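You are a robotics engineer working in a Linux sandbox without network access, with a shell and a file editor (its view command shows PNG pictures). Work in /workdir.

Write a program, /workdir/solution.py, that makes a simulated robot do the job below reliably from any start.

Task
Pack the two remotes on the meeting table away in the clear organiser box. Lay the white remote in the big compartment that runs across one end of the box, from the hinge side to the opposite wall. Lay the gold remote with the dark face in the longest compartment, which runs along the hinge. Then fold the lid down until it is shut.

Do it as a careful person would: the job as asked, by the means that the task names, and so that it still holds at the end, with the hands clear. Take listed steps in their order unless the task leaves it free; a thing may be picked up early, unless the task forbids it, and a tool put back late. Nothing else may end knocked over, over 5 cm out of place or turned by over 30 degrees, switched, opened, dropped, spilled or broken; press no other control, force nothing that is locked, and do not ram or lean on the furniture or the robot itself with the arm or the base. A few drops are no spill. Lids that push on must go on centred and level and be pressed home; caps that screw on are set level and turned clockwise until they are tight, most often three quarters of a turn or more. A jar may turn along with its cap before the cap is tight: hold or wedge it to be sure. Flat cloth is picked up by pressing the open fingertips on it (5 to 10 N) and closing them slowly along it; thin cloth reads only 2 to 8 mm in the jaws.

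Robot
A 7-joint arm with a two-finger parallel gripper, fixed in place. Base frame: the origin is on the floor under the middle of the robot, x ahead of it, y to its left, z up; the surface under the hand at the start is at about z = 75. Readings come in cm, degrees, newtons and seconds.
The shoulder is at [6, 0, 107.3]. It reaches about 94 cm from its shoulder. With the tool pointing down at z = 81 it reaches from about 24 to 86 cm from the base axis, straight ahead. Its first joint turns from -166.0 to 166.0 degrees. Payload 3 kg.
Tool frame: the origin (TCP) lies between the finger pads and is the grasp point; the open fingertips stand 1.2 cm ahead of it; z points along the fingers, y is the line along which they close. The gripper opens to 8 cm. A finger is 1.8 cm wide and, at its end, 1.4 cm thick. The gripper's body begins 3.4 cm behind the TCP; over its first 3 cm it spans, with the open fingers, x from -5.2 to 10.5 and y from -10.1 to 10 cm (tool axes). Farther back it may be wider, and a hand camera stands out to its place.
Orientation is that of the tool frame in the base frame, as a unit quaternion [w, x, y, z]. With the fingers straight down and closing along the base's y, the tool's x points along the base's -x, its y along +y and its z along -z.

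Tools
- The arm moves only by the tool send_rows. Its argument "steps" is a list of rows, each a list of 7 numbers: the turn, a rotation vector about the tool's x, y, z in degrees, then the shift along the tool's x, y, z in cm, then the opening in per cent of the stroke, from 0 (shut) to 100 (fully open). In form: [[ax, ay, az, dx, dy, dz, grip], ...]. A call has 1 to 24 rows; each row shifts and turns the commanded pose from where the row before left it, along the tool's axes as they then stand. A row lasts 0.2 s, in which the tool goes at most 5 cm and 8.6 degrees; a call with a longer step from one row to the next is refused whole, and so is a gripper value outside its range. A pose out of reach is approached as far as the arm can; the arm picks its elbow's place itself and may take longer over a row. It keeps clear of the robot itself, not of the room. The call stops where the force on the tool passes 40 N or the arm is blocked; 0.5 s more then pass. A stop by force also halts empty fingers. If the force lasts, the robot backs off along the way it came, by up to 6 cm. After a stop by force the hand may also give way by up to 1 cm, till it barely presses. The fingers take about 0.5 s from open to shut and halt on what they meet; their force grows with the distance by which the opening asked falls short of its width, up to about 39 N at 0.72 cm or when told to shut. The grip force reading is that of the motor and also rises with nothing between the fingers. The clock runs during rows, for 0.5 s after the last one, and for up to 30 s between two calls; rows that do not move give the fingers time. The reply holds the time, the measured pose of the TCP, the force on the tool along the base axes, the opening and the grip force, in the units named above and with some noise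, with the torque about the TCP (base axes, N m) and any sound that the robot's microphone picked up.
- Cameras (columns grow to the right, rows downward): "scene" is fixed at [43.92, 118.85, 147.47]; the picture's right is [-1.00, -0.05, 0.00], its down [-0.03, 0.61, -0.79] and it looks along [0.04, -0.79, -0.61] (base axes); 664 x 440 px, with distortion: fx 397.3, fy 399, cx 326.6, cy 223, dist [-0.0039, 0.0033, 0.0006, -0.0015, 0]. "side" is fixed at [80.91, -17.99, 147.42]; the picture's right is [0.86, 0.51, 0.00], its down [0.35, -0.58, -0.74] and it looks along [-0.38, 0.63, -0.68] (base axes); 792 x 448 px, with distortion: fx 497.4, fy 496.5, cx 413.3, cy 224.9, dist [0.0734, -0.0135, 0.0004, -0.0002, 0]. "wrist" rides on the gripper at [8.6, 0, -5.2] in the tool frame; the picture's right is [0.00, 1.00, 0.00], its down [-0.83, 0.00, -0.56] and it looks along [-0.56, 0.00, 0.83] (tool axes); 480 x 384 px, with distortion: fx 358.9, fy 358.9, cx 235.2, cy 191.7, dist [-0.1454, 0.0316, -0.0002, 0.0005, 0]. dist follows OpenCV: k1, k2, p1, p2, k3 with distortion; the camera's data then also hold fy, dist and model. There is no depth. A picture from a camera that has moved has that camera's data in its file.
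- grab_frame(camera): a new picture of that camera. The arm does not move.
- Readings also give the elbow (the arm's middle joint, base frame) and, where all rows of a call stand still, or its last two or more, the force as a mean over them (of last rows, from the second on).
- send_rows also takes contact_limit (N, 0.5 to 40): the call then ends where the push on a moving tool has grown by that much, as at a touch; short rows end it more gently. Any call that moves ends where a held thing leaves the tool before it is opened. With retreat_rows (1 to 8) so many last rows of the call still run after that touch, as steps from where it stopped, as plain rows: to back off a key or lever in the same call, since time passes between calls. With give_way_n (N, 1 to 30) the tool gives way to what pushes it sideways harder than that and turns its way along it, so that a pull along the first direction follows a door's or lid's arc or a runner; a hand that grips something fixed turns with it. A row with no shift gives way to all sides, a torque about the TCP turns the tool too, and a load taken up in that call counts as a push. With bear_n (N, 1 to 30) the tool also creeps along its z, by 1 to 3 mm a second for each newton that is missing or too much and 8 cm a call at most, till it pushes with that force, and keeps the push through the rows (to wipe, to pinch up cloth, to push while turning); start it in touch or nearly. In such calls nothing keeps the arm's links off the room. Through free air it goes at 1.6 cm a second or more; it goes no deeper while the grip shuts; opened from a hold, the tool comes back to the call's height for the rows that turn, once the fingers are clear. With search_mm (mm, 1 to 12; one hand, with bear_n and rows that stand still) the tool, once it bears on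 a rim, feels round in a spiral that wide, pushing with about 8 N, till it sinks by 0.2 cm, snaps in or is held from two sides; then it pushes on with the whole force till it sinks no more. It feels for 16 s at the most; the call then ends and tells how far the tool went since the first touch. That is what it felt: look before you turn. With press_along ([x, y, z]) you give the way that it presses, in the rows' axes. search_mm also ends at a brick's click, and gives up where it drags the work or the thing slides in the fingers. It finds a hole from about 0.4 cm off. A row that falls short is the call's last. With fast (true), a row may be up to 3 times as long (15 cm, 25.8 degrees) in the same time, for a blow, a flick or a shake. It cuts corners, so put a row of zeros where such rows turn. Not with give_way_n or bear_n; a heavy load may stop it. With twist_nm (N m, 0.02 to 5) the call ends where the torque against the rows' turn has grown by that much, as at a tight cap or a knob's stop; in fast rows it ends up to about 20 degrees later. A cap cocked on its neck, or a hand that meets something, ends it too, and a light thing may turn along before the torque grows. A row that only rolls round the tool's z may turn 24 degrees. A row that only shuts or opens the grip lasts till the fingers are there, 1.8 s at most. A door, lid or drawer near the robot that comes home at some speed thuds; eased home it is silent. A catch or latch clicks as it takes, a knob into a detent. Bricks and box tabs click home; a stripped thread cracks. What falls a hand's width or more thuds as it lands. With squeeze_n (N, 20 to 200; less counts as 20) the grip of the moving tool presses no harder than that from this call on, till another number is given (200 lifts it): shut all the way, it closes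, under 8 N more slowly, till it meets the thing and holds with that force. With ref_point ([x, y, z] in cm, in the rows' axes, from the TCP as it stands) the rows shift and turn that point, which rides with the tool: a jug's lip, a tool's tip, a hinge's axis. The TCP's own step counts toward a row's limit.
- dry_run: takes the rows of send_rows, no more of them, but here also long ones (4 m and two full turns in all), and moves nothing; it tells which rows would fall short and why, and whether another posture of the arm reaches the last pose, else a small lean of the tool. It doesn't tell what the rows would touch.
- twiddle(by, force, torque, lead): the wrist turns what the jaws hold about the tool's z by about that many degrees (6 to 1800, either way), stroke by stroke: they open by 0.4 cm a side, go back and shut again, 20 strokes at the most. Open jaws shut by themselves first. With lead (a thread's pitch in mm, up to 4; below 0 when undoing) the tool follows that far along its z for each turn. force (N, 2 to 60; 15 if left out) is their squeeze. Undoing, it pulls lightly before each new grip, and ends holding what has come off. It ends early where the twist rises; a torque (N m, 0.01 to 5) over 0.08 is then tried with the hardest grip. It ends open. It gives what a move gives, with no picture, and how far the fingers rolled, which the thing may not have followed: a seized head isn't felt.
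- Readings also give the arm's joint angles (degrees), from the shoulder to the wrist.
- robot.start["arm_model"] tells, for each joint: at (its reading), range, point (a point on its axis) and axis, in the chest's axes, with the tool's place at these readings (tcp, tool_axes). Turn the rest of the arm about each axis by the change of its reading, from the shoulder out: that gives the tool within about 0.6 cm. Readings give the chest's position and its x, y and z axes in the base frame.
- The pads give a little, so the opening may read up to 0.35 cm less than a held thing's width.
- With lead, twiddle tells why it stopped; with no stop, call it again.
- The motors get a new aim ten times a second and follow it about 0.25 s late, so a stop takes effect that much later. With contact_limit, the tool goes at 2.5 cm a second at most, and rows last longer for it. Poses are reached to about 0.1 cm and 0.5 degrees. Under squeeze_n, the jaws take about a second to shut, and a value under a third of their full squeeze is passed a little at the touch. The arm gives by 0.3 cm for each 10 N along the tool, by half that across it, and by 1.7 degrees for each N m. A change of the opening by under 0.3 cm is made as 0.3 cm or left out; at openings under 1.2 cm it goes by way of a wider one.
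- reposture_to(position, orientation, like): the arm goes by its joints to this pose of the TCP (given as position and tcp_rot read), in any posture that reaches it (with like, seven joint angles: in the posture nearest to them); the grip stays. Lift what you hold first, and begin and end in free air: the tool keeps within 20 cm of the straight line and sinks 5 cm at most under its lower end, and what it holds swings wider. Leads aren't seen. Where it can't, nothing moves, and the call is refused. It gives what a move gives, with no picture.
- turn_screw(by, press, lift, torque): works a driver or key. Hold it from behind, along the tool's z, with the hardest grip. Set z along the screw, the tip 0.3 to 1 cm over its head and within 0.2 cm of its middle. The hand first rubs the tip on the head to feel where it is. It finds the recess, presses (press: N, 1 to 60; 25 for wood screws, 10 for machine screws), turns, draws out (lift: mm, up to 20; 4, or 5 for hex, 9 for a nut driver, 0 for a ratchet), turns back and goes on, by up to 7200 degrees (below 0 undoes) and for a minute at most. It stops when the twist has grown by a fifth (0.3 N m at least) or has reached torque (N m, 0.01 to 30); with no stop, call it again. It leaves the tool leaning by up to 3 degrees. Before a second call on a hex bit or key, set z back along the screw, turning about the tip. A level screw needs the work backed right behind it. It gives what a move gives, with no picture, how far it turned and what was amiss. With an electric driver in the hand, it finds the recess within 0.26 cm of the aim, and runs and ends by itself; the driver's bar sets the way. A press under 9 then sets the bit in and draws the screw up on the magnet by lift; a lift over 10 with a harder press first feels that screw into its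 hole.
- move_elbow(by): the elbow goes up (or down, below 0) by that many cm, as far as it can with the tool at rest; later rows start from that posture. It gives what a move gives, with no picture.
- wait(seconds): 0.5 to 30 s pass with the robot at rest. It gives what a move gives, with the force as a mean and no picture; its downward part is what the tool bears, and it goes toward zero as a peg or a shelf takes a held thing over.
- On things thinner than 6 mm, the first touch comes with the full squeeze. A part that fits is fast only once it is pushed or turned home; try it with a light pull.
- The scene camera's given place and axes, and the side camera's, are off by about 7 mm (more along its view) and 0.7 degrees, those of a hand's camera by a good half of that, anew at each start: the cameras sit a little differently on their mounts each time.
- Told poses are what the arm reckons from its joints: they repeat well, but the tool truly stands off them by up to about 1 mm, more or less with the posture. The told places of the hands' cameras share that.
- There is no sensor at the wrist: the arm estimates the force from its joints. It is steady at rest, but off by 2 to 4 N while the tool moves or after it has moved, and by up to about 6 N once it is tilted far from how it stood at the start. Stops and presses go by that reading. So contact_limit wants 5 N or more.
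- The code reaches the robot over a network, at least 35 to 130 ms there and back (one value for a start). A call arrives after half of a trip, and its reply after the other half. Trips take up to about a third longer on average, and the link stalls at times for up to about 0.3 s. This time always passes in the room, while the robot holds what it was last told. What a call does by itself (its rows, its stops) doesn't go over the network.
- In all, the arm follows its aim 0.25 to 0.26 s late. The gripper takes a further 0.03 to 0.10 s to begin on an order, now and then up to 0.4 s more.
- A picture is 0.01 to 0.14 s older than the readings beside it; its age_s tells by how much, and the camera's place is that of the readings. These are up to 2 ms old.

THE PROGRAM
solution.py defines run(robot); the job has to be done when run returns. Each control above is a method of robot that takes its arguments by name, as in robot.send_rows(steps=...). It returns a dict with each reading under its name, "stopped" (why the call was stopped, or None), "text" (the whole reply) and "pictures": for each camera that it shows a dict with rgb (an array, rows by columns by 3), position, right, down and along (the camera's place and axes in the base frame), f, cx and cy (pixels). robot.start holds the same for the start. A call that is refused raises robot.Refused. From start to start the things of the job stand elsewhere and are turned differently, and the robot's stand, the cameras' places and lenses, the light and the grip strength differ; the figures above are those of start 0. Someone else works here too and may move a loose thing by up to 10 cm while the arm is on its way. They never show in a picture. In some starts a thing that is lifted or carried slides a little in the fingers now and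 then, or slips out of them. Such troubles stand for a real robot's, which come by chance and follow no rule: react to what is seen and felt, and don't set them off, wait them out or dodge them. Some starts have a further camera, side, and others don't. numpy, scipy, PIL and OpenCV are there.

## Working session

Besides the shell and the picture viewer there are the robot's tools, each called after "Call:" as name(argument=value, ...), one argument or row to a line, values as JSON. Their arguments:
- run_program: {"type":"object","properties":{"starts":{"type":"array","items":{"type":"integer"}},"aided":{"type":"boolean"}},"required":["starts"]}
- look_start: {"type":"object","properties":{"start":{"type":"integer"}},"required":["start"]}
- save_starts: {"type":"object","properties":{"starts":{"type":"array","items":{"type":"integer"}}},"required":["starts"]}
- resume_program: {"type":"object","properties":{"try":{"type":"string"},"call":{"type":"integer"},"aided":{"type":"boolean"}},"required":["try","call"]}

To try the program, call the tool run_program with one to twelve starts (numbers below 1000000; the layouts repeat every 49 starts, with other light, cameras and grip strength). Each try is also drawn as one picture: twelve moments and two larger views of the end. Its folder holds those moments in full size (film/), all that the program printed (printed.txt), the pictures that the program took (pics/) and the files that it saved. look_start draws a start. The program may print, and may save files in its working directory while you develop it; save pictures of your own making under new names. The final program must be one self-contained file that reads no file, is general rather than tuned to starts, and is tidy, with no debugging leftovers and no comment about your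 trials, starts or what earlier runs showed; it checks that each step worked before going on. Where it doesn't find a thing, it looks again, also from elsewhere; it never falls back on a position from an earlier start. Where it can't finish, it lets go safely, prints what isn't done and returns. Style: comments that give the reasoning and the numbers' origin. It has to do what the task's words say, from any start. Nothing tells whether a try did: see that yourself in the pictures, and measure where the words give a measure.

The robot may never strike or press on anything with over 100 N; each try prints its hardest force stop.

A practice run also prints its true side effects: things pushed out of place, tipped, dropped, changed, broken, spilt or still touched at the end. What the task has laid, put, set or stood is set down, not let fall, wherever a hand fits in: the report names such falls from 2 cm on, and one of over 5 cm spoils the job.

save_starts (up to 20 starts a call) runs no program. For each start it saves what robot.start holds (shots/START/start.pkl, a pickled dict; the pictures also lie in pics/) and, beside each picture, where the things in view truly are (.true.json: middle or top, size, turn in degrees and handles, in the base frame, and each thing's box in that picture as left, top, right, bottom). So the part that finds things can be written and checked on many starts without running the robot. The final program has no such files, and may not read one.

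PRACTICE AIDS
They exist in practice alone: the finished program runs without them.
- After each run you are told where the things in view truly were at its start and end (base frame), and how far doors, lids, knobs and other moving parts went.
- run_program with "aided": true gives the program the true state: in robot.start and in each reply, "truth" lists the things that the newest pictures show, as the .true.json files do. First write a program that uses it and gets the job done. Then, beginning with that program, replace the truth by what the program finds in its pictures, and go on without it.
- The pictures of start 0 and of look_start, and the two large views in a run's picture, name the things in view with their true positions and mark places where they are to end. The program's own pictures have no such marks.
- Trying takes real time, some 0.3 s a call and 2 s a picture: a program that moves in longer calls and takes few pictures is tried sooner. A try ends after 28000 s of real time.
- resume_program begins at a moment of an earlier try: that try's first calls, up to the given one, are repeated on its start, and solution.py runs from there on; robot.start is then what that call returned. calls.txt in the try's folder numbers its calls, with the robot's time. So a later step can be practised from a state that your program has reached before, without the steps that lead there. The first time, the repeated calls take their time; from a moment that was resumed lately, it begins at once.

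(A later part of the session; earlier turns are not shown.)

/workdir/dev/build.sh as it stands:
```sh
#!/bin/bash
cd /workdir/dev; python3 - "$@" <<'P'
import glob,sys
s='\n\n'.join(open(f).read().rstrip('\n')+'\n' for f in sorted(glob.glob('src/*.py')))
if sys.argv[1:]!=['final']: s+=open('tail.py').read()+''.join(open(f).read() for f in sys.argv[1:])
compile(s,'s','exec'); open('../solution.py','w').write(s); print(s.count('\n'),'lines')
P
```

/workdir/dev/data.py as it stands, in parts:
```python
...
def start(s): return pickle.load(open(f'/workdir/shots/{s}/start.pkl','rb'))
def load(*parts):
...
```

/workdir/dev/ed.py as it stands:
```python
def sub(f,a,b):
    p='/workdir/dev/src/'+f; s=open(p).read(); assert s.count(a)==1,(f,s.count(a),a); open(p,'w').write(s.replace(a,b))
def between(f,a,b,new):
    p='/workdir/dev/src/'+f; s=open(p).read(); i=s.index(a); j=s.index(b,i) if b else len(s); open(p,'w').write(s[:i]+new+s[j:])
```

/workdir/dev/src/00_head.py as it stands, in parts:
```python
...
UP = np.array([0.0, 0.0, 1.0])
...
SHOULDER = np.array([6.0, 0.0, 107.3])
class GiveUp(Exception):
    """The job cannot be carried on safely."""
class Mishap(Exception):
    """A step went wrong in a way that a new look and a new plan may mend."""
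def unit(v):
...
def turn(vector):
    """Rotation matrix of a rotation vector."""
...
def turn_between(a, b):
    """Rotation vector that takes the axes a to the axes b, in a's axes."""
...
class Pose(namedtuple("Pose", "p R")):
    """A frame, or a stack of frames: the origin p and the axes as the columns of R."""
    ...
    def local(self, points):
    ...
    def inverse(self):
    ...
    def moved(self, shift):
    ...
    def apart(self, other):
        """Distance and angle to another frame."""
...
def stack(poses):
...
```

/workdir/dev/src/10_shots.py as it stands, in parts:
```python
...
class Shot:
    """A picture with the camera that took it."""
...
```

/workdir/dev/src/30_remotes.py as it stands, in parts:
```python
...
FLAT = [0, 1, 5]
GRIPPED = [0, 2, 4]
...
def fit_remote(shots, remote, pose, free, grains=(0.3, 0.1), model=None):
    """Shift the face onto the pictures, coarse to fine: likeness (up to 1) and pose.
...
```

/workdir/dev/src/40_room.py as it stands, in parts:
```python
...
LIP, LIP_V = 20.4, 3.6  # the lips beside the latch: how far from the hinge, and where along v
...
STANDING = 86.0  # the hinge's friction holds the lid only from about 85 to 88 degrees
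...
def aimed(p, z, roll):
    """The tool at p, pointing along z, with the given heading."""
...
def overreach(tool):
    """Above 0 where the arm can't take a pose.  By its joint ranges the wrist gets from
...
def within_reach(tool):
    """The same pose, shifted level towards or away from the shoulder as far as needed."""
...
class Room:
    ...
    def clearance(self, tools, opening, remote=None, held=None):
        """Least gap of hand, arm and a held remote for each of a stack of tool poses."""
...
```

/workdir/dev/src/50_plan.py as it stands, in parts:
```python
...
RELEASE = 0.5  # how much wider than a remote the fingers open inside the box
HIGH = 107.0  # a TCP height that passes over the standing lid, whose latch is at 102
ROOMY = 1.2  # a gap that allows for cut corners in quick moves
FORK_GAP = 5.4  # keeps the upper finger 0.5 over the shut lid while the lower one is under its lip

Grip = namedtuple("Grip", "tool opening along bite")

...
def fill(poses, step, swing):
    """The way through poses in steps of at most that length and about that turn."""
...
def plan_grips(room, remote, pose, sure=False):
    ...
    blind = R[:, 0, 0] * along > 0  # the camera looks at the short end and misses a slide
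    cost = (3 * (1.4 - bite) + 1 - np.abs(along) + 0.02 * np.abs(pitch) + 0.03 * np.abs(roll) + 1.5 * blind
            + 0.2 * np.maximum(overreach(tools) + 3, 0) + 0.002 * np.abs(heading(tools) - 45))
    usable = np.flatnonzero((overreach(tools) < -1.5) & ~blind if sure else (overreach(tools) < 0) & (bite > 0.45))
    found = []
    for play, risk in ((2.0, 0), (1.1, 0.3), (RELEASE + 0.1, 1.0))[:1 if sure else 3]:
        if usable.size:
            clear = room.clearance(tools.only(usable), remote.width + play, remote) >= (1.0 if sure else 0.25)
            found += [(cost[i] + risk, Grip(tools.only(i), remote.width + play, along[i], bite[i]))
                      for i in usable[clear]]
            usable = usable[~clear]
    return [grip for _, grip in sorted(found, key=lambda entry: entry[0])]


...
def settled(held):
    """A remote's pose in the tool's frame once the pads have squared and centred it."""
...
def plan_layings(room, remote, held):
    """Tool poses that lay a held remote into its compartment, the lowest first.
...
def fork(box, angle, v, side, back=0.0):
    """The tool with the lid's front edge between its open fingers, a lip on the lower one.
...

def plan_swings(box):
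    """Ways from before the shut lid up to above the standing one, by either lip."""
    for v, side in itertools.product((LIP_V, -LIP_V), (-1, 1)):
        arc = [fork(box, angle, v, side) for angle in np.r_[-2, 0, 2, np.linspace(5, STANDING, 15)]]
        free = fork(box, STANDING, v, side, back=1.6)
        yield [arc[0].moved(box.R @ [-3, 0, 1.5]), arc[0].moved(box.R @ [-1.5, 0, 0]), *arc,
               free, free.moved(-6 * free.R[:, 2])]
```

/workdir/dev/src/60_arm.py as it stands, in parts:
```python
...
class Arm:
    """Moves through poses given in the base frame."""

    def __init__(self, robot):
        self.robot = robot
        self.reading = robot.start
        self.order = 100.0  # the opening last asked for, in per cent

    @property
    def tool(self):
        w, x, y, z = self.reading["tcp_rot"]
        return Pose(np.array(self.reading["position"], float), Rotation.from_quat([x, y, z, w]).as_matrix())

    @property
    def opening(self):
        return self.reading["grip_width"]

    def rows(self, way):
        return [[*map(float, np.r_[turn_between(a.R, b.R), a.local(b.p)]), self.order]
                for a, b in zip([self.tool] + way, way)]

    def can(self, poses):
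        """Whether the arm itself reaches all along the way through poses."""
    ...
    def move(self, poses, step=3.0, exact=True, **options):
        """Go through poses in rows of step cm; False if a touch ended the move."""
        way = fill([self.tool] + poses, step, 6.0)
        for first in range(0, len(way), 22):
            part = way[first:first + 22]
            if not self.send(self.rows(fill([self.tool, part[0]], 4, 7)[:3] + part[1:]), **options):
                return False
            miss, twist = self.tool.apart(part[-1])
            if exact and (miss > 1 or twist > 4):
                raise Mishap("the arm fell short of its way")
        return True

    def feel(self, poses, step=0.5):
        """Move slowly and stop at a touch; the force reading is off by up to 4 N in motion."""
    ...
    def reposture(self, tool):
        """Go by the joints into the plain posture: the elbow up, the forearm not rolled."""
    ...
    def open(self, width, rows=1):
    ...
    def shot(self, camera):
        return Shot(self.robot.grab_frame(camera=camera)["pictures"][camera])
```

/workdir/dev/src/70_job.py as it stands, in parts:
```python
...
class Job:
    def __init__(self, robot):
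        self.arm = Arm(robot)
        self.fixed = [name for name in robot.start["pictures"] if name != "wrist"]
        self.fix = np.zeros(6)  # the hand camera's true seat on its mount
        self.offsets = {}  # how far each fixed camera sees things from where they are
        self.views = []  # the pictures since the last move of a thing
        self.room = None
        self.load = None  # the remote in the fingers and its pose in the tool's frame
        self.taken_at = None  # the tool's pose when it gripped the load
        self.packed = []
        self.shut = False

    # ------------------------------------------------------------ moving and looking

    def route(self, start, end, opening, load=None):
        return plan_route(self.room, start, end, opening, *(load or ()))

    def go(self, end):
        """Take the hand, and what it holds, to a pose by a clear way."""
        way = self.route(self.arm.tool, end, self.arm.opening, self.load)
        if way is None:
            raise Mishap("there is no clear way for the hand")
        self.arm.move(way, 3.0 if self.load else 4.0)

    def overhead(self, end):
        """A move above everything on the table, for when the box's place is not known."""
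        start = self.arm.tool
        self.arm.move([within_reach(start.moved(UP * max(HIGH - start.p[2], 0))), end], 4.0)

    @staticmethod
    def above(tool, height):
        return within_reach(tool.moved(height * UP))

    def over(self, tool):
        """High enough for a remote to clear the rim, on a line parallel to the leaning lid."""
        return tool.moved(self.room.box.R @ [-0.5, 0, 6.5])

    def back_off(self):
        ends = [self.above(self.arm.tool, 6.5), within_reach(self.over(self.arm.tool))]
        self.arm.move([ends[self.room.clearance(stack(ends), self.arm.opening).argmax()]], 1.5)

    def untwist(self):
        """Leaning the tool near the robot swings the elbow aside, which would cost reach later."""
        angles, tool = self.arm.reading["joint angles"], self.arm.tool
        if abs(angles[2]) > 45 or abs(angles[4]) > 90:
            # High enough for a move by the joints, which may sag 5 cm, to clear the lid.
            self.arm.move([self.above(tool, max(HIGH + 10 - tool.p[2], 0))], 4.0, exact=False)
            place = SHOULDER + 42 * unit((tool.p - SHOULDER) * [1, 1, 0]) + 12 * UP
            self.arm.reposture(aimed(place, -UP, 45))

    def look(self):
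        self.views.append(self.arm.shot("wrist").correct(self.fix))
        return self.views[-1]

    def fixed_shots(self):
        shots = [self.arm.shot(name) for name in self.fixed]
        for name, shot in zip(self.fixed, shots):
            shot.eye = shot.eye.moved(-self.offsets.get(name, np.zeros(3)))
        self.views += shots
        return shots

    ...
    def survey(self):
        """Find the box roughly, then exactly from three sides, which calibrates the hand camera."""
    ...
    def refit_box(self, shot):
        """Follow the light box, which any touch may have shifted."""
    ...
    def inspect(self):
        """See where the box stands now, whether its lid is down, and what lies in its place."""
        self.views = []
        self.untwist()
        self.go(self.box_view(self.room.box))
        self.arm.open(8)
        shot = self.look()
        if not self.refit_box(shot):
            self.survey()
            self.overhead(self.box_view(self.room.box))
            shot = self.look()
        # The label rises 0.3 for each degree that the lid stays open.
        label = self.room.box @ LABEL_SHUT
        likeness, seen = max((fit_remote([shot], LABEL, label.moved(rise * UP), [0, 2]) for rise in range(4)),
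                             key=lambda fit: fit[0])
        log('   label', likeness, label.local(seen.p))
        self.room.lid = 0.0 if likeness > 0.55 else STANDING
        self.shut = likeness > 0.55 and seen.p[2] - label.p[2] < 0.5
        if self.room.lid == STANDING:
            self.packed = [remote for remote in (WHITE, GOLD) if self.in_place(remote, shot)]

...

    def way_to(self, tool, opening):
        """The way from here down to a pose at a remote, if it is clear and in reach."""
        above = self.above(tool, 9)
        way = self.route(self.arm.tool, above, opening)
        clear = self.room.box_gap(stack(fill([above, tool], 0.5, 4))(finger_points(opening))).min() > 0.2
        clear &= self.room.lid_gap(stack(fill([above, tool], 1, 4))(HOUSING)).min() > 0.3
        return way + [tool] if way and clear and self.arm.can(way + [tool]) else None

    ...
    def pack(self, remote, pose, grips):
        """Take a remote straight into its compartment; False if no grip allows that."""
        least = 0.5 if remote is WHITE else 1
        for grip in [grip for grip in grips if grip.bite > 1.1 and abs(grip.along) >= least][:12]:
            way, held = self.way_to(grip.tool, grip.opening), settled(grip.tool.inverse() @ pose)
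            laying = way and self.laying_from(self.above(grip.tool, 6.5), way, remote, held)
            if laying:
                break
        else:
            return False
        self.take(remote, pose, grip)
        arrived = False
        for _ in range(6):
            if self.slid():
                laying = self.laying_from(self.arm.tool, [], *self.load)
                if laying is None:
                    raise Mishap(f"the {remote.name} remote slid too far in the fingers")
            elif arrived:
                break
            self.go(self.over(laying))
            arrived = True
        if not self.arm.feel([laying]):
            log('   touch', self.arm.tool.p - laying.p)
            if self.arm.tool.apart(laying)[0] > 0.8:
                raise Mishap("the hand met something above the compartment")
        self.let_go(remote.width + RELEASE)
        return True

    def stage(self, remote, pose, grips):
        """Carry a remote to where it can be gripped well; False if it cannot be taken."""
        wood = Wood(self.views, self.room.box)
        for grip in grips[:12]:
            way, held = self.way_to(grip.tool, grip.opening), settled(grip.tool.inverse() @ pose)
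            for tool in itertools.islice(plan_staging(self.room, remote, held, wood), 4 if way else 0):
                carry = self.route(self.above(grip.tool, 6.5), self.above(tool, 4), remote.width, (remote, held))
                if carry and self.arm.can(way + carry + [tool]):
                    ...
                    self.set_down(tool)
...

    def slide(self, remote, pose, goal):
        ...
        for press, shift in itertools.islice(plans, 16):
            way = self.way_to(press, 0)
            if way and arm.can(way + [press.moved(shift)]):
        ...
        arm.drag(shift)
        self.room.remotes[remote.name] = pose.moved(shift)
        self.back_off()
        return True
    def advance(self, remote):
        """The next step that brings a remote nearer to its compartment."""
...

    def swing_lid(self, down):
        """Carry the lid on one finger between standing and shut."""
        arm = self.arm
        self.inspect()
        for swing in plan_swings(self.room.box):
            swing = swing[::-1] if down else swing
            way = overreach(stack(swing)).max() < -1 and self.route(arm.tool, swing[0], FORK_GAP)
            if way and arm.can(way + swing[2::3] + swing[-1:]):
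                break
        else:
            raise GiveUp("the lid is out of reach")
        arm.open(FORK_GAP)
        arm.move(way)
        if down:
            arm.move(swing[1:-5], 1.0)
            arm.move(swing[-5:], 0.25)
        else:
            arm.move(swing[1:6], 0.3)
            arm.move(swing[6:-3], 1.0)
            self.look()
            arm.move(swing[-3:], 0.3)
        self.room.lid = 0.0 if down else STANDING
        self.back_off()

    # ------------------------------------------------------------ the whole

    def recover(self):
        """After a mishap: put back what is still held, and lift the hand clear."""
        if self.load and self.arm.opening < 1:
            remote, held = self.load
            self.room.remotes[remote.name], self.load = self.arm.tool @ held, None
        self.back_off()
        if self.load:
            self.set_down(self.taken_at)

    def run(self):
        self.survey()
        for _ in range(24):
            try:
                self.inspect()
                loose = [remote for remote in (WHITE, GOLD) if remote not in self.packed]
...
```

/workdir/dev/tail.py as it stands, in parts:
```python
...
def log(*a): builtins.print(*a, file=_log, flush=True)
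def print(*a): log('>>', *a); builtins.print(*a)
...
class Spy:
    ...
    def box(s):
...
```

View /workdir/start0/pics/000_side.png

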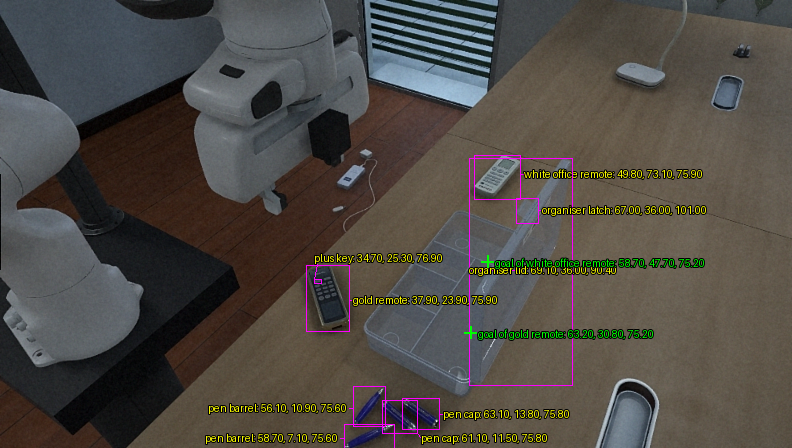

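```bash
cd /workdir/dev; cp -r src /tmp/src_017; python3 - <<'P'
from ed import *
sub('60_arm.py','''        return Shot(self.robot.grab_frame(camera=camera)["pictures"][camera])''','''        self.reading = self.robot.grab_frame(camera=camera)
        return Shot(self.reading["pictures"][camera])''')
between('50_plan.py','def plan_swings',None,'''def plan_swing(box, v, side):
    """The way from before the shut lid up to above the standing one, by the lip at v."""
    arc = [fork(box, angle, v, side) for angle in np.r_[-2, 0, 2, np.linspace(5, STANDING, 15)]]
    free = fork(box, STANDING, v, side, back=1.6)
    return [arc[0].moved(box.R @ [-3, 0, 1.5]), arc[0].moved(box.R @ [-1.5, 0, 0]), *arc,
            free, free.moved(-6 * free.R[:, 2])]
''')
J='70_job.py'
sub(J,'''        self.taken_at = None  # the tool's pose when it gripped the load
        self.packed = []
        self.shut = False
''','''        self.taken_at = None  # the tool's pose when it gripped the load
        self.gripped = None  # a picture of the load at that time, and its pose then
        self.exit = []  # the way out of the tight place that the hand is in
        self.packed = []
        self.shut = False
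        self.swings = 0
''')
between(J,'    def go(self, end)','    def overhead','''    def go(self, end):
        """Take the hand, and what it holds, to a pose by a clear way."""
        way = self.route(self.arm.tool, end, self.arm.opening, self.load)
        if way is None or not self.arm.can(way):
            raise Mishap("there is no clear way for the hand")
        self.arm.move(way, 3.0 if self.load else 4.0)

''')
between(J,'    @staticmethod\n    def above','    def look(self)','''    @staticmethod
    def above(tool, height=LIFT):
        return within_reach(tool.moved(height * UP))

    def over(self, tool):
        """Above a pose in the box, on a line parallel to the lid, which leans over it."""
        return tool.moved(self.room.box.R @ [-0.5, 0, LIFT])

    def back_off(self):
        way, self.exit = self.exit, []
        self.arm.move(way, 1.5)

    def untwist(self):
        """Leaning the tool near the robot swings the elbow aside, which would cost reach later."""
        tool = self.arm.tool
        # High enough for a move by the joints, which may sag 5 cm, to clear the lid.
        way = self.route(tool, self.above(tool, max(HIGH + 10 - tool.p[2], 0)), self.arm.opening)
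        self.arm.move(way or [], 4.0, exact=False)
        if self.arm.tool.p[2] < HIGH + 3:
            raise Mishap("the hand cannot get up into free air")
        place = SHOULDER + 42 * unit((tool.p - SHOULDER) * [1, 1, 0]) + 12 * UP
        self.arm.reposture(aimed(place, -UP, 45))

''')
sub(J,'''        self.untwist()
        self.go(self.box_view''','''        if self.arm.twisted:
            self.untwist()
        self.go(self.box_view''')
sub('60_arm.py','''    def rows(self, way):''','''    @property
    def twisted(self):
        """Whether the upper arm or the forearm has rolled far from the plain posture."""
        angles = self.reading["joint angles"]
        return abs(angles[2]) > 45 or abs(angles[4]) > 90

    def rows(self, way):''')
sub('50_plan.py','''ROOMY = 1.2''','''LIFT = 6.5  # takes a remote from the table to 1 above the box's rim
ROOMY = 1.2''')
between(J,'    def way_to','    def stage','''    def way_to(self, remote, tool, opening):
        """The way from here down to a pose at a remote, if it is clear and in reach."""
        above = self.above(tool, 9)
        if self.room.clearance(stack(fill([above, tool], 0.5, 4)), opening, remote).min() < 0.2:
            return None
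        way = self.route(self.arm.tool, above, opening)
        return way + [tool] if way and self.arm.can(way + [tool]) else None

    def approach(self, remote, pose, tool, opening):
        """Stop above a remote for a last look, in case it has been moved; correct tool by it."""
        self.arm.open(opening)
        self.go(self.above(tool, 9))
        likeness, seen = fit_remote([self.look()], remote, pose, FLAT)
        shift, twist = seen.apart(pose)
        log('   close look', likeness, shift, twist)
        if likeness < 0.5 or shift > 0.9 or twist > 3:
            raise Mishap(f"the {remote.name} remote is no longer where it was")
        tool = seen @ pose.inverse() @ tool
        self.exit = [self.above(tool)]
        return seen, tool

    def take(self, remote, pose, grip):
        arm = self.arm
        pose, tool = self.approach(remote, pose, grip.tool, grip.opening)
        arm.move([self.above(tool, 3)], 2.0)
        if not arm.feel([tool]):
            raise Mishap("the fingers met something on their way down")
        arm.open(0)
        if abs(arm.opening - remote.width + 0.1) > 0.35:
            arm.open(grip.opening)
            raise Mishap(f"the fingers did not close squarely on the {remote.name} remote")
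        shot = self.look()
        held = settled(arm.tool.inverse() @ pose)
        self.load, self.taken_at, self.gripped = (remote, held), arm.tool, (shot, arm.tool @ held)
        log('   grip', grip.along, grip.bite, grip.opening, held.p, 'blind' if grip.blind else '')
        self.back_off()

    def slid(self):
        """Compare the load with its picture at the grip; True if it has slid in the fingers."""
        remote, held = self.load
        shot, tool = self.look(), self.arm.tool
        for droop in (0, 10, -10, 22, -22):  # about the line between the pads
            guess = tool @ Pose(np.zeros(3), turn([0, droop, 0])) @ held
            likeness, pose = fit_remote([shot], remote, guess, GRIPPED, (0.3, 0.1, 0.04), self.gripped)
            seen = tool.inverse() @ pose
            log('   in hand', likeness, held.local(seen.p), turn_between(held.R, seen.R))
            if likeness > 0.65:
                break
        else:
            raise Mishap(f"the {remote.name} remote has slid out of sight")
        if np.all(np.less(seen.apart(held), (0.15, 1.5))):  # the fit's own scatter stays under half of this
            return False
        self.load = remote, seen
        return True

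    def let_go(self, opening):
        remote, held = self.load
        self.room.remotes[remote.name] = self.arm.tool @ held
        self.arm.open(opening, rows=3)
        self.load = None
        self.back_off()

    def set_down(self, tool):
        """Lower the load until it bears on the table."""
        self.go(self.above(tool, 4))
        self.exit = [self.above(tool)]
        self.arm.feel([tool.moved(-0.15 * UP)])
        self.let_go(self.load[0].width + 1.2)

    def laying_from(self, start, before, remote, held):
        """A laying that the arm can reach from start, after the poses before."""
        for height, laying in plan_layings(self.room, remote, held):
            carry = self.route(start, self.over(laying), remote.width, (remote, held))
            if carry and self.arm.can(before + carry + [laying]):
                log('   laying height', height)
                return laying
        return None

    def pack(self, remote, pose, grips):
        """Take a remote straight into its compartment; False if no grip allows that."""
        least = 0.5 if remote is WHITE else 1
        for grip in [grip for grip in grips if abs(grip.along) >= least and not grip.blind][:12]:
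            way, held = self.way_to(remote, grip.tool, grip.opening), settled(grip.tool.inverse() @ pose)
            laying = way and self.laying_from(self.above(grip.tool), way, remote, held)
            if laying:
                break
        else:
            return False
        self.take(remote, pose, grip)
        arrived = False
        for _ in range(6):
            if self.slid():
                laying = self.laying_from(self.arm.tool, [], *self.load)
                if laying is None:
                    raise Mishap(f"the {remote.name} remote slid too far in the fingers")
            elif arrived:
                break
            self.go(self.over(laying))
            arrived = True
        self.exit = [self.over(laying)]
        if not self.arm.feel([laying]):
            log('   touch', self.arm.tool.p - laying.p)
            if self.arm.tool.apart(laying)[0] > 0.8:
                raise Mishap("the hand met something above the compartment")
        self.let_go(remote.width + RELEASE)
        return True

''')
sub(J,"way, held = self.way_to(grip.tool, grip.opening), settled(grip.tool.inverse() @ pose)\n            for tool","way, held = self.way_to(remote, grip.tool, grip.opening), settled(grip.tool.inverse() @ pose)\n            for tool")
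sub(J,"self.route(self.above(grip.tool, 6.5), self.above(tool, 4)","self.route(self.above(grip.tool), self.above(tool, 4)")
sub(J,"self.way_to(press, 0)","self.way_to(remote, press, 0)")
sub(J,'''        self.room.remotes[remote.name] = pose.moved(shift)
        self.back_off()''','''        self.room.remotes[remote.name], self.exit = pose.moved(shift), [self.above(arm.tool)]
        self.back_off()''')
sub('50_plan.py','"tool opening along bite"','"tool opening along bite blind"')
sub('50_plan.py','along[i], bite[i]))','along[i], bite[i], blind[i]))')
between(J,'    def swing_lid',None,'''    def swing_lid(self, down):
        """Carry the lid on one finger between standing and shut."""
        arm, room = self.arm, self.room
        self.swings += 1
        if self.swings > 6:
            raise GiveUp("the lid does not follow the hand")
        self.inspect()
        for hold in itertools.product((LIP_V, -LIP_V), (-1, 1)):
            swing = plan_swing(room.box, *hold)[::-1 if down else 1]
            way = overreach(stack(swing)).max() < -1 and self.route(arm.tool, swing[0], FORK_GAP)
            if way and arm.can(way + swing[2::3] + swing[-1:]):
                break
        else:
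            raise GiveUp("the lid is out of reach")
        arm.open(FORK_GAP)
        arm.move(way)
        if down:
            arm.move(swing[1:-5], 1.0)
            arm.move(swing[-5:], 0.25)
        else:
            arm.move(swing[1:6], 0.3)
            arm.move(swing[6:-3], 1.0)
            # The box may have crept, and 0.5 cm would leave the lid where it cannot stand.
            self.refit_box(self.look())
            arm.move(plan_swing(room.box, *hold)[-3:], 0.3)
        room.lid = 0.0 if down else STANDING

    # ------------------------------------------------------------ the whole

    def recover(self):
        """After a mishap: lift the hand clear, and put back what it still holds."""
        if self.load:
            self.arm.open(0)
            if self.arm.opening < 1:
                remote, held = self.load
                self.room.remotes[remote.name], self.load = self.arm.tool @ held, None
        self.back_off()
        if self.load:
            self.set_down(self.taken_at)

    def undone(self):
        return [f"the {remote.name} remote is not in its compartment"
                for remote in (WHITE, GOLD) if remote not in self.packed] + ["the lid is not shut"] * (not self.shut)

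    def run(self):
        self.survey()
        mishaps = 0
        for _ in range(24):
            try:
                self.recover()
                self.inspect()
                loose = [remote for remote in (WHITE, GOLD) if remote not in self.packed]
                if loose:
                    self.advance(loose[0])
                elif self.shut:
                    return
                else:
                    self.swing_lid(down=True)
            except (Mishap, self.arm.robot.Refused) as mishap:
                print("Mishap:", mishap)
                mishaps += 1
                if mishaps > 8:
                    break
        raise GiveUp("too many steps went wrong")


def run(robot):
    job = Job(robot)
    try:
        job.run()
    except (GiveUp, Mishap, robot.Refused) as why:
        print("Giving up:", why)
        print("Not done:", "; ".join(job.undone()))
''')
sub('60_arm.py','''        way = fill([self.tool] + poses, step, 6.0)
''','''        way = fill([self.tool] + poses, step, 6.0)
''')
P
./build.sh; python3 - <<'P'
import pickle
d=pickle.load(open('/workdir/shots/0/start.pkl','rb')); print(d.keys())
P
grep -n "grab_frame" ../runs/017_start20/calls.txt | head -3
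```

```text
1412 lines
dict_keys(['stopped', 'text', 't', 'position', 'tcp_rot', 'ft_force', 'moment', 'grip_width', 'gripper_force', 'joint angles', 'elbow', 'chest position', 'chest axes', 'pictures', 'arm_model'])
2:2 0.9 s grab_frame
3:3 3.5 s grab_frame
5:5 9.8 s grab_frame
```

Call:
run_program(
  starts=[46,20,35],
  aided=true,
)

```text
start 46: the program crashed; ended at 4 s after 3 calls; force stops 0; side effects: none; picture: runs/018_start46/film.png
truly, at the start (base frame, cm): white office remote middle [74.8, 41.5, 75.9], turned 169.0 degrees; organiser's left compartment top [58.7, 42.7, 75.2], turned -90.0 degrees; gold remote middle [35.7, 13.1, 75.9], turned 35.0 degrees; organiser's long back compartment top [63.2, 25.8, 75.2], turned -90.0 degrees; organiser lid middle [69.1, 31.0, 90.4], turned to 86.0 degrees (shut 0.0, open 191.0)
truly, at the end (base frame, cm): white office remote middle [74.8, 41.5, 75.9], turned 169.0 degrees; organiser's left compartment top [58.7, 42.7, 75.2], turned -90.0 degrees; gold remote middle [35.7, 13.1, 75.9], turned 35.0 degrees; organiser's long back compartment top [63.2, 25.8, 75.2], turned -90.0 degrees; organiser lid middle [69.1, 31.0, 90.4], turned to 86.0 degrees (shut 0.0, open 191.0)
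truly, parts that move: organiser lid turns from 0 (shut) to 191 (open) degrees: 86 at the start, 86 to 86 on the way, 86 at the end
Traceback (most recent call last):
  File "solution.py", line 1412, in run
    _run(Spy(robot))
    ~~~~^^^^^^^^^^^^
  File "solution.py", line 1352, in run
    job.run()
    ~~~~~~~^^
  File "solution.py", line 1328, in run
    self.survey()
    ~~~~~~~~~~~^^
  File "solution.py", line 1406, in g
    t = time.time(); r = f(self, *a, **k)
                         ~^^^^^^^^^^^^^^^
  File "solution.py", line 998, in survey
    self.overhead(self.box_view(guess))
    ~~~~~~~~~~~~~^^^^^^^^^^^^^^^^^^^^^^
  File "solution.py", line 939, in overhead
    start = self.arm.tool
            ^^^^^^^^^^^^^
  File "solution.py", line 832, in tool
    w, x, y, z = self.reading["tcp_rot"]
                 ~~~~~~~~~~~~^^^^^^^^^^^
KeyError: 'tcp_rot'

start 20: the program crashed; ended at 4 s after 3 calls; force stops 0; side effects: none; picture: runs/018_start20/film.png
truly, at the start (base frame, cm): white office remote middle [70.9, 60.7, 75.9], turned -28.0 degrees; organiser's left compartment top [58.7, 42.7, 75.2], turned -90.0 degrees; gold remote middle [39.8, 51.6, 75.9], turned -76.0 degrees; organiser's long back compartment top [63.2, 25.8, 75.2], turned -90.0 degrees; organiser lid middle [69.1, 31.0, 90.4], turned to 86.0 degrees (shut 0.0, open 191.0)
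truly, at the end (base frame, cm): white office remote middle [70.9, 60.7, 75.9], turned -28.0 degrees; organiser's left compartment top [58.7, 42.7, 75.2], turned -90.0 degrees; gold remote middle [39.8, 51.6, 75.9], turned -76.0 degrees; organiser's long back compartment top [63.2, 25.8, 75.2], turned -90.0 degrees; organiser lid middle [69.1, 31.0, 90.4], turned to 86.0 degrees (shut 0.0, open 191.0)
truly, parts that move: organiser lid turns from 0 (shut) to 191 (open) degrees: 86 at the start, 86 to 86 on the way, 86 at the end
Traceback (most recent call last):
  File "solution.py", line 1412, in run
    _run(Spy(robot))
    ~~~~^^^^^^^^^^^^
  File "solution.py", line 1352, in run
    job.run()
    ~~~~~~~^^
  File "solution.py", line 1328, in run
    self.survey()
    ~~~~~~~~~~~^^
  File "solution.py", line 1406, in g
    t = time.time(); r = f(self, *a, **k)
                         ~^^^^^^^^^^^^^^^
  File "solution.py", line 998, in survey
    self.overhead(self.box_view(guess))
    ~~~~~~~~~~~~~^^^^^^^^^^^^^^^^^^^^^^
  File "solution.py", line 939, in overhead
    start = self.arm.tool
            ^^^^^^^^^^^^^
  File "solution.py", line 832, in tool
    w, x, y, z = self.reading["tcp_rot"]
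                 ~~~~~~~~~~~~^^^^^^^^^^^
KeyError: 'tcp_rot'

start 35: the program crashed; ended at 4 s after 3 calls; force stops 0; side effects: none; picture: runs/018_start35/film.png
truly, at the start (base frame, cm): white office remote middle [52.6, 78.2, 75.9], turned 149.0 degrees; organiser's left compartment top [58.7, 47.7, 75.2], turned -90.0 degrees; gold remote middle [37.4, 23.5, 75.9], turned -180.0 degrees; organiser's long back compartment top [63.2, 30.8, 75.2], turned -90.0 degrees; organiser lid middle [69.1, 36.0, 90.4], turned to 86.0 degrees (shut 0.0, open 191.0); organiser latch middle [67.0, 36.0, 101.0], turned to 26.0 degrees (shut 0.0, open 80.0); mode key middle [38.6, 22.7, 76.9], slid to -0.0 (shut 0.0, open 0.1); swing key middle [38.5, 23.9, 76.9], slid to -0.0 (shut 0.0, open 0.1); fan key middle [37.4, 22.7, 76.9], slid to -0.0 (shut 0.0, open 0.1); sleep key middle [37.4, 23.8, 76.9], slid to -0.0 (shut 0.0, open 0.1); eco key middle [38.5, 24.8, 76.9], slid to -0.0 (shut 0.0, open 0.1); power key middle [36.3, 22.7, 76.9], slid to -0.0 (shut 0.0, open 0.1); quiet key middle [37.4, 24.8, 76.9], slid to -0.0 (shut 0.0, open 0.1); turbo key middle [36.2, 23.8, 76.9], slid to -0.0 (shut 0.0, open 0.1); timer key middle [38.5, 25.8, 76.9], slid to -0.0 (shut 0.0, open 0.1); light key middle [36.2, 24.8, 76.9], slid to -0.0 (shut 0.0, open 0.1)
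truly, at the end (base frame, cm): white office remote middle [52.6, 78.2, 75.9], turned 149.0 degrees; organiser's left compartment top [58.7, 47.7, 75.2], turned -90.0 degrees; gold remote middle [37.4, 23.5, 75.9], turned -180.0 degrees; organiser's long back compartment top [63.2, 30.8, 75.2], turned -90.0 degrees; organiser lid middle [69.1, 36.0, 90.4], turned to 86.0 degrees (shut 0.0, open 191.0); organiser latch middle [67.0, 36.0, 101.0], turned to 26.0 degrees (shut 0.0, open 80.0); mode key middle [38.6, 22.7, 76.9], slid to -0.0 (shut 0.0, open 0.1); swing key middle [38.5, 23.9, 76.9], slid to -0.0 (shut 0.0, open 0.1); fan key middle [37.4, 22.7, 76.9], slid to -0.0 (shut 0.0, open 0.1); sleep key middle [37.4, 23.8, 76.9], slid to -0.0 (shut 0.0, open 0.1); eco key middle [38.5, 24.8, 76.9], slid to -0.0 (shut 0.0, open 0.1); power key middle [36.3, 22.7, 76.9], slid to -0.0 (shut 0.0, open 0.1); quiet key middle [37.4, 24.8, 76.9], slid to -0.0 (shut 0.0, open 0.1); turbo key middle [36.2, 23.8, 76.9], slid to -0.0 (shut 0.0, open 0.1); timer key middle [38.5, 25.8, 76.9], slid to -0.0 (shut 0.0, open 0.1); light key middle [36.2, 24.8, 76.9], slid to -0.0 (shut 0.0, open 0.1)
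truly, parts that move: organiser lid turns from 0 (shut) to 191 (open) degrees: 86 at the start, 86 to 86 on the way, 86 at the end; organiser latch turns from 0 (shut) to 80 (open) degrees: 26 at the start, 26 to 26 on the way, 26 at the end; mode key slides from 0 (shut) to 1 (open) mm: -0 at the start, -0 to -0 on the way, -0 at the end; swing key slides from 0 (shut) to 1 (open) mm: -0 at the start, -0 to -0 on the way, -0 at the end; fan key slides from 0 (shut) to 1 (open) mm: -0 at the start, -0 to -0 on the way, -0 at the end; sleep key slides from 0 (shut) to 1 (open) mm: -0 at the start, -0 to -0 on the way, -0 at the end; eco key slides from 0 (shut) to 1 (open) mm: -0 at the start, -0 to -0 on the way, -0 at the end; power key slides from 0 (shut) to 1 (open) mm: -0 at the start, -0 to -0 on the way, -0 at the end
Traceback (most recent call last):
  File "solution.py", line 1412, in run
    _run(Spy(robot))
    ~~~~^^^^^^^^^^^^
  File "solution.py", line 1352, in run
    job.run()
    ~~~~~~~^^
  File "solution.py", line 1328, in run
    self.survey()
    ~~~~~~~~~~~^^
  File "solution.py", line 1406, in g
    t = time.time(); r = f(self, *a, **k)
                         ~^^^^^^^^^^^^^^^
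  File "solution.py", line 998, in survey
    self.overhead(self.box_view(guess))
    ~~~~~~~~~~~~~^^^^^^^^^^^^^^^^^^^^^^
  File "solution.py", line 939, in overhead
    start = self.arm.tool
            ^^^^^^^^^^^^^
  File "solution.py", line 832, in tool
    w, x, y, z = self.reading["tcp_rot"]
                 ~~~~~~~~~~~~^^^^^^^^^^^
KeyError: 'tcp_rot'
```

```bash
cd /workdir/dev; python3 - <<'P'
from ed import *
sub('60_arm.py','''        self.reading = self.robot.grab_frame(camera=camera)
        return Shot(self.reading["pictures"][camera])''','''        return Shot(self.robot.grab_frame(camera=camera)["pictures"][camera])

    def tool_at(self, shot):
        """The tool's pose in a hand-camera picture; it may have crept since the last reading."""
        return shot.told @ self.from_camera''')
sub('60_arm.py','''in per cent
''','''in per cent
        self.from_camera = Shot(robot.start["pictures"]["wrist"]).told.inverse() @ self.tool
''')
J='70_job.py'
sub(J,'''        held = settled(arm.tool.inverse() @ pose)
        self.load, self.taken_at, self.gripped = (remote, held), arm.tool, (shot, arm.tool @ held)''','''        self.taken_at = arm.tool_at(shot)
        held = settled(self.taken_at.inverse() @ pose)
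        self.load, self.gripped = (remote, held), (shot, self.taken_at @ held)''')
sub(J,'''        shot, tool = self.look(), self.arm.tool
''','''        shot = self.look()
        tool = self.arm.tool_at(shot)
''')
P
./build.sh
```

```text
1418 lines
```

Call:
run_program(
  starts=[46,20,35],
  aided=true,
)

```text
start 46: the program ran to its end; ended at 530 s after 259 calls; force stops 0; side effects: organiser was pushed out of place; picture: runs/019_start46/film.png
truly, at the start (base frame, cm): white office remote middle [74.8, 41.5, 75.9], turned 169.0 degrees; organiser's left compartment top [58.7, 42.7, 75.2], turned -90.0 degrees; gold remote middle [35.7, 13.1, 75.9], turned 35.0 degrees; organiser's long back compartment top [63.2, 25.8, 75.2], turned -90.0 degrees; organiser lid middle [69.1, 31.0, 90.4], turned to 86.0 degrees (shut 0.0, open 191.0)
truly, at the end (base frame, cm): white office remote middle [73.1, 41.8, 76.1], turned 82.0 degrees; organiser's left compartment top [73.2, 41.8, 75.2], turned -98.0 degrees; gold remote middle [75.2, 28.3, 76.1], turned -11.0 degrees; organiser's long back compartment top [75.2, 24.4, 75.2], turned -98.0 degrees; organiser lid middle [81.7, 28.7, 90.4], turned to 85.3 degrees (shut 0.0, open 191.0); organiser latch middle [79.4, 29.0, 101.0], turned to 25.6 degrees (shut 0.0, open 80.0); organiser box middle [71.2, 30.2, 77.7], turned -98.0 degrees; timer key middle [73.6, 26.3, 77.1], slid to -0.0 (shut 0.0, open 0.1); minus key middle [73.7, 25.2, 77.1], slid to -0.0 (shut 0.0, open 0.1); eco key middle [73.8, 27.3, 77.1], slid to -0.0 (shut 0.0, open 0.1); swing key middle [74.0, 28.2, 77.1], slid to -0.0 (shut 0.0, open 0.1); mode key middle [74.2, 29.3, 77.1], slid to -0.0 (shut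 0.0, open 0.1); clean key middle [74.7, 26.1, 77.1], slid to -0.0 (shut 0.0, open 0.1); quiet key middle [74.9, 27.1, 77.1], slid to -0.0 (shut 0.0, open 0.1); sleep key middle [75.1, 28.0, 77.1], slid to -0.0 (shut 0.0, open 0.1); plus key middle [75.4, 24.9, 77.1], slid to -0.0 (shut 0.0, open 0.1)
truly, parts that move: organiser lid turns from 0 (shut) to 191 (open) degrees: 86 at the start, -0 to 86 on the way, 85.3 at the end; organiser latch turns from 0 (shut) to 80 (open) degrees: 26 at the start, 25.5 to 26 on the way, 25.6 at the end; power key slides from 0 (shut) to 1 (open) mm: -0 at the start, -0 to -0 on the way, -0 at the end; fan key slides from 0 (shut) to 1 (open) mm: -0 at the start, -0 to -0 on the way, -0 at the end; plus key slides from 0 (shut) to 1 (open) mm: -0 at the start, -0 to -0 on the way, -0 at the end; minus key slides from 0 (shut) to 1 (open) mm: -0 at the start, -0 to -0 on the way, -0 at the end; mode key slides from 0 (shut) to 1 (open) mm: -0 at the start, -0 to -0 on the way, -0 at the end; lock key slides from 0 (shut) to 1 (open) mm: -0 at the start, -0 to -0 on the way, -0 at the end
Giving up: the lid does not follow the hand
Not done: the lid is not shut

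start 20: the program ran to its end; ended at 378 s after 201 calls; force stops 0; side effects: gold remote was let fall 4 cm into its place; picture: runs/019_start20/film.png
truly, at the start (base frame, cm): white office remote middle [70.9, 60.7, 75.9], turned -28.0 degrees; organiser's left compartment top [58.7, 42.7, 75.2], turned -90.0 degrees; gold remote middle [39.8, 51.6, 75.9], turned -76.0 degrees; organiser's long back compartment top [63.2, 25.8, 75.2], turned -90.0 degrees; organiser lid middle [69.1, 31.0, 90.4], turned to 86.0 degrees (shut 0.0, open 191.0)
truly, at the end (base frame, cm): white office remote middle [63.7, 42.8, 76.1], turned -93.0 degrees; organiser's left compartment top [62.1, 42.8, 75.2], turned -92.0 degrees; gold remote middle [68.5, 28.6, 76.1], turned 178.0 degrees; organiser's long back compartment top [66.0, 25.8, 75.2], turned -92.0 degrees; organiser lid middle [61.7, 31.1, 81.3], turned to -0.0 degrees (shut 0.0, open 191.0); organiser latch middle [51.0, 31.4, 80.0], turned to 25.9 degrees (shut 0.0, open 80.0); organiser box middle [61.4, 31.1, 77.7], turned -92.0 degrees; power key middle [67.3, 27.8, 77.1], slid to -0.0 (shut 0.0, open 0.1); lock key middle [59.7, 41.7, 77.1], slid to -0.0 (shut 0.0, open 0.1); fan key middle [68.5, 27.7, 77.1], slid to -0.0 (shut 0.0, open 0.1); light key middle [60.8, 41.7, 77.1], slid to -0.0 (shut 0.0, open 0.1); plus key middle [67.7, 31.9, 77.1], slid to -0.0 (shut 0.0, open 0.1); turbo key middle [61.9, 41.6, 77.1], slid to -0.0 (shut 0.0, open 0.1); mode key middle [69.6, 27.7, 77.1], slid to -0.0 (shut 0.0, open 0.1); quiet key middle [60.9, 42.9, 77.1], slid to -0.0 (shut 0.0, open 0.1); timer key middle [59.8, 44.3, 77.1], slid to -0.0 (shut 0.0, open 0.1)
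truly, parts that move: organiser lid turns from 0 (shut) to 191 (open) degrees: 86 at the start, -0 to 86 on the way, -0 at the end; organiser latch turns from 0 (shut) to 80 (open) degrees: 26 at the start, 25.9 to 26 on the way, 25.9 at the end; power key slides from 0 (shut) to 1 (open) mm: -0 at the start, -0 to -0 on the way, -0 at the end; turbo key slides from 0 (shut) to 1 (open) mm: -0 at the start, -0 to -0 on the way, -0 at the end; light key slides from 0 (shut) to 1 (open) mm: -0 at the start, -0 to -0 on the way, -0 at the end; lock key slides from 0 (shut) to 1 (open) mm: -0 at the start, -0 to -0 on the way, -0 at the end; plus key slides from 0 (shut) to 1 (open) mm: -0 at the start, -0 to -0 on the way, -0 at the end; fan key slides from 0 (shut) to 1 (open) mm: -0 at the start, -0 to -0 on the way, -0 at the end
Mishap: the fingertips did not come down on the white remote
Mishap: the fingers met something on their way down
Mishap: stopped in row 5: the held thing left the tool; the commanded pose is now the measured one
Mishap: stopped in row 4: the held thing left the tool; the commanded pose is now the measured one

start 35: the program ran to its end; ended at 149 s after 87 calls; force stops 0; side effects: gold remote was let fall 4 cm into its place; picture: runs/019_start35/film.png
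truly, at the start (base frame, cm): white office remote middle [52.6, 78.2, 75.9], turned 149.0 degrees; organiser's left compartment top [58.7, 47.7, 75.2], turned -90.0 degrees; gold remote middle [37.4, 23.5, 75.9], turned -180.0 degrees; organiser's long back compartment top [63.2, 30.8, 75.2], turned -90.0 degrees; organiser lid middle [69.1, 36.0, 90.4], turned to 86.0 degrees (shut 0.0, open 191.0); organiser latch middle [67.0, 36.0, 101.0], turned to 26.0 degrees (shut 0.0, open 80.0); mode key middle [38.6, 22.7, 76.9], slid to -0.0 (shut 0.0, open 0.1); swing key middle [38.5, 23.9, 76.9], slid to -0.0 (shut 0.0, open 0.1); fan key middle [37.4, 22.7, 76.9], slid to -0.0 (shut 0.0, open 0.1); sleep key middle [37.4, 23.8, 76.9], slid to -0.0 (shut 0.0, open 0.1); eco key middle [38.5, 24.8, 76.9], slid to -0.0 (shut 0.0, open 0.1); power key middle [36.3, 22.7, 76.9], slid to -0.0 (shut 0.0, open 0.1); quiet key middle [37.4, 24.8, 76.9], slid to -0.0 (shut 0.0, open 0.1); turbo key middle [36.2, 23.8, 76.9], slid to -0.0 (shut 0.0, open 0.1); timer key middle [38.5, 25.8, 76.9], slid to -0.0 (shut 0.0, open 0.1); light key middle [36.2, 24.8, 76.9], slid to -0.0 (shut 0.0, open 0.1)
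truly, at the end (base frame, cm): white office remote middle [62.5, 47.7, 76.1], turned 90.0 degrees; organiser's left compartment top [61.1, 47.7, 75.2], turned -90.0 degrees; gold remote middle [67.9, 34.6, 76.1], turned -180.0 degrees; organiser's long back compartment top [65.5, 30.8, 75.2], turned -90.0 degrees; organiser lid middle [61.0, 36.0, 81.3], turned to -0.0 degrees (shut 0.0, open 191.0); organiser latch middle [50.3, 36.0, 80.0], turned to 25.9 degrees (shut 0.0, open 80.0); organiser box middle [60.8, 36.0, 77.7], turned -90.0 degrees; power key middle [66.8, 33.7, 77.1], slid to -0.0 (shut 0.0, open 0.1); fan key middle [67.9, 33.7, 77.1], slid to -0.0 (shut 0.0, open 0.1); plus key middle [67.0, 37.9, 77.1], slid to -0.0 (shut 0.0, open 0.1); minus key middle [61.3, 46.2, 77.1], slid to -0.0 (shut 0.0, open 0.1); mode key middle [69.1, 33.7, 77.1], slid to -0.0 (shut 0.0, open 0.1); pen barrel middle [56.1, 10.9, 75.6], turned 176.0 degrees; minus key middle [68.8, 37.9, 77.1], slid to -0.0 (shut 0.0, open 0.1); power key middle [61.3, 47.7, 77.1], slid to -0.0 (shut 0.0, open 0.1); pen cap middle [63.1, 13.8, 75.8], turned -96.0 degrees
truly, parts that move: organiser lid turns from 0 (shut) to 191 (open) degrees: 86 at the start, -0 to 86 on the way, -0 at the end; organiser latch turns from 0 (shut) to 80 (open) degrees: 26 at the start, 25.9 to 26 on the way, 25.9 at the end; mode key slides from 0 (shut) to 1 (open) mm: -0 at the start, -0 to -0 on the way, -0 at the end; swing key slides from 0 (shut) to 1 (open) mm: -0 at the start, -0 to -0 on the way, -0 at the end; fan key slides from 0 (shut) to 1 (open) mm: -0 at the start, -0 to -0 on the way, -0 at the end; sleep key slides from 0 (shut) to 1 (open) mm: -0 at the start, -0 to -0 on the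 way, -0 at the end; eco key slides from 0 (shut) to 1 (open) mm: -0 at the start, -0 to -0 on the way, -0 at the end; power key slides from 0 (shut) to 1 (open) mm: -0 at the start, -0 to -0 on the way, -0 at the end
```

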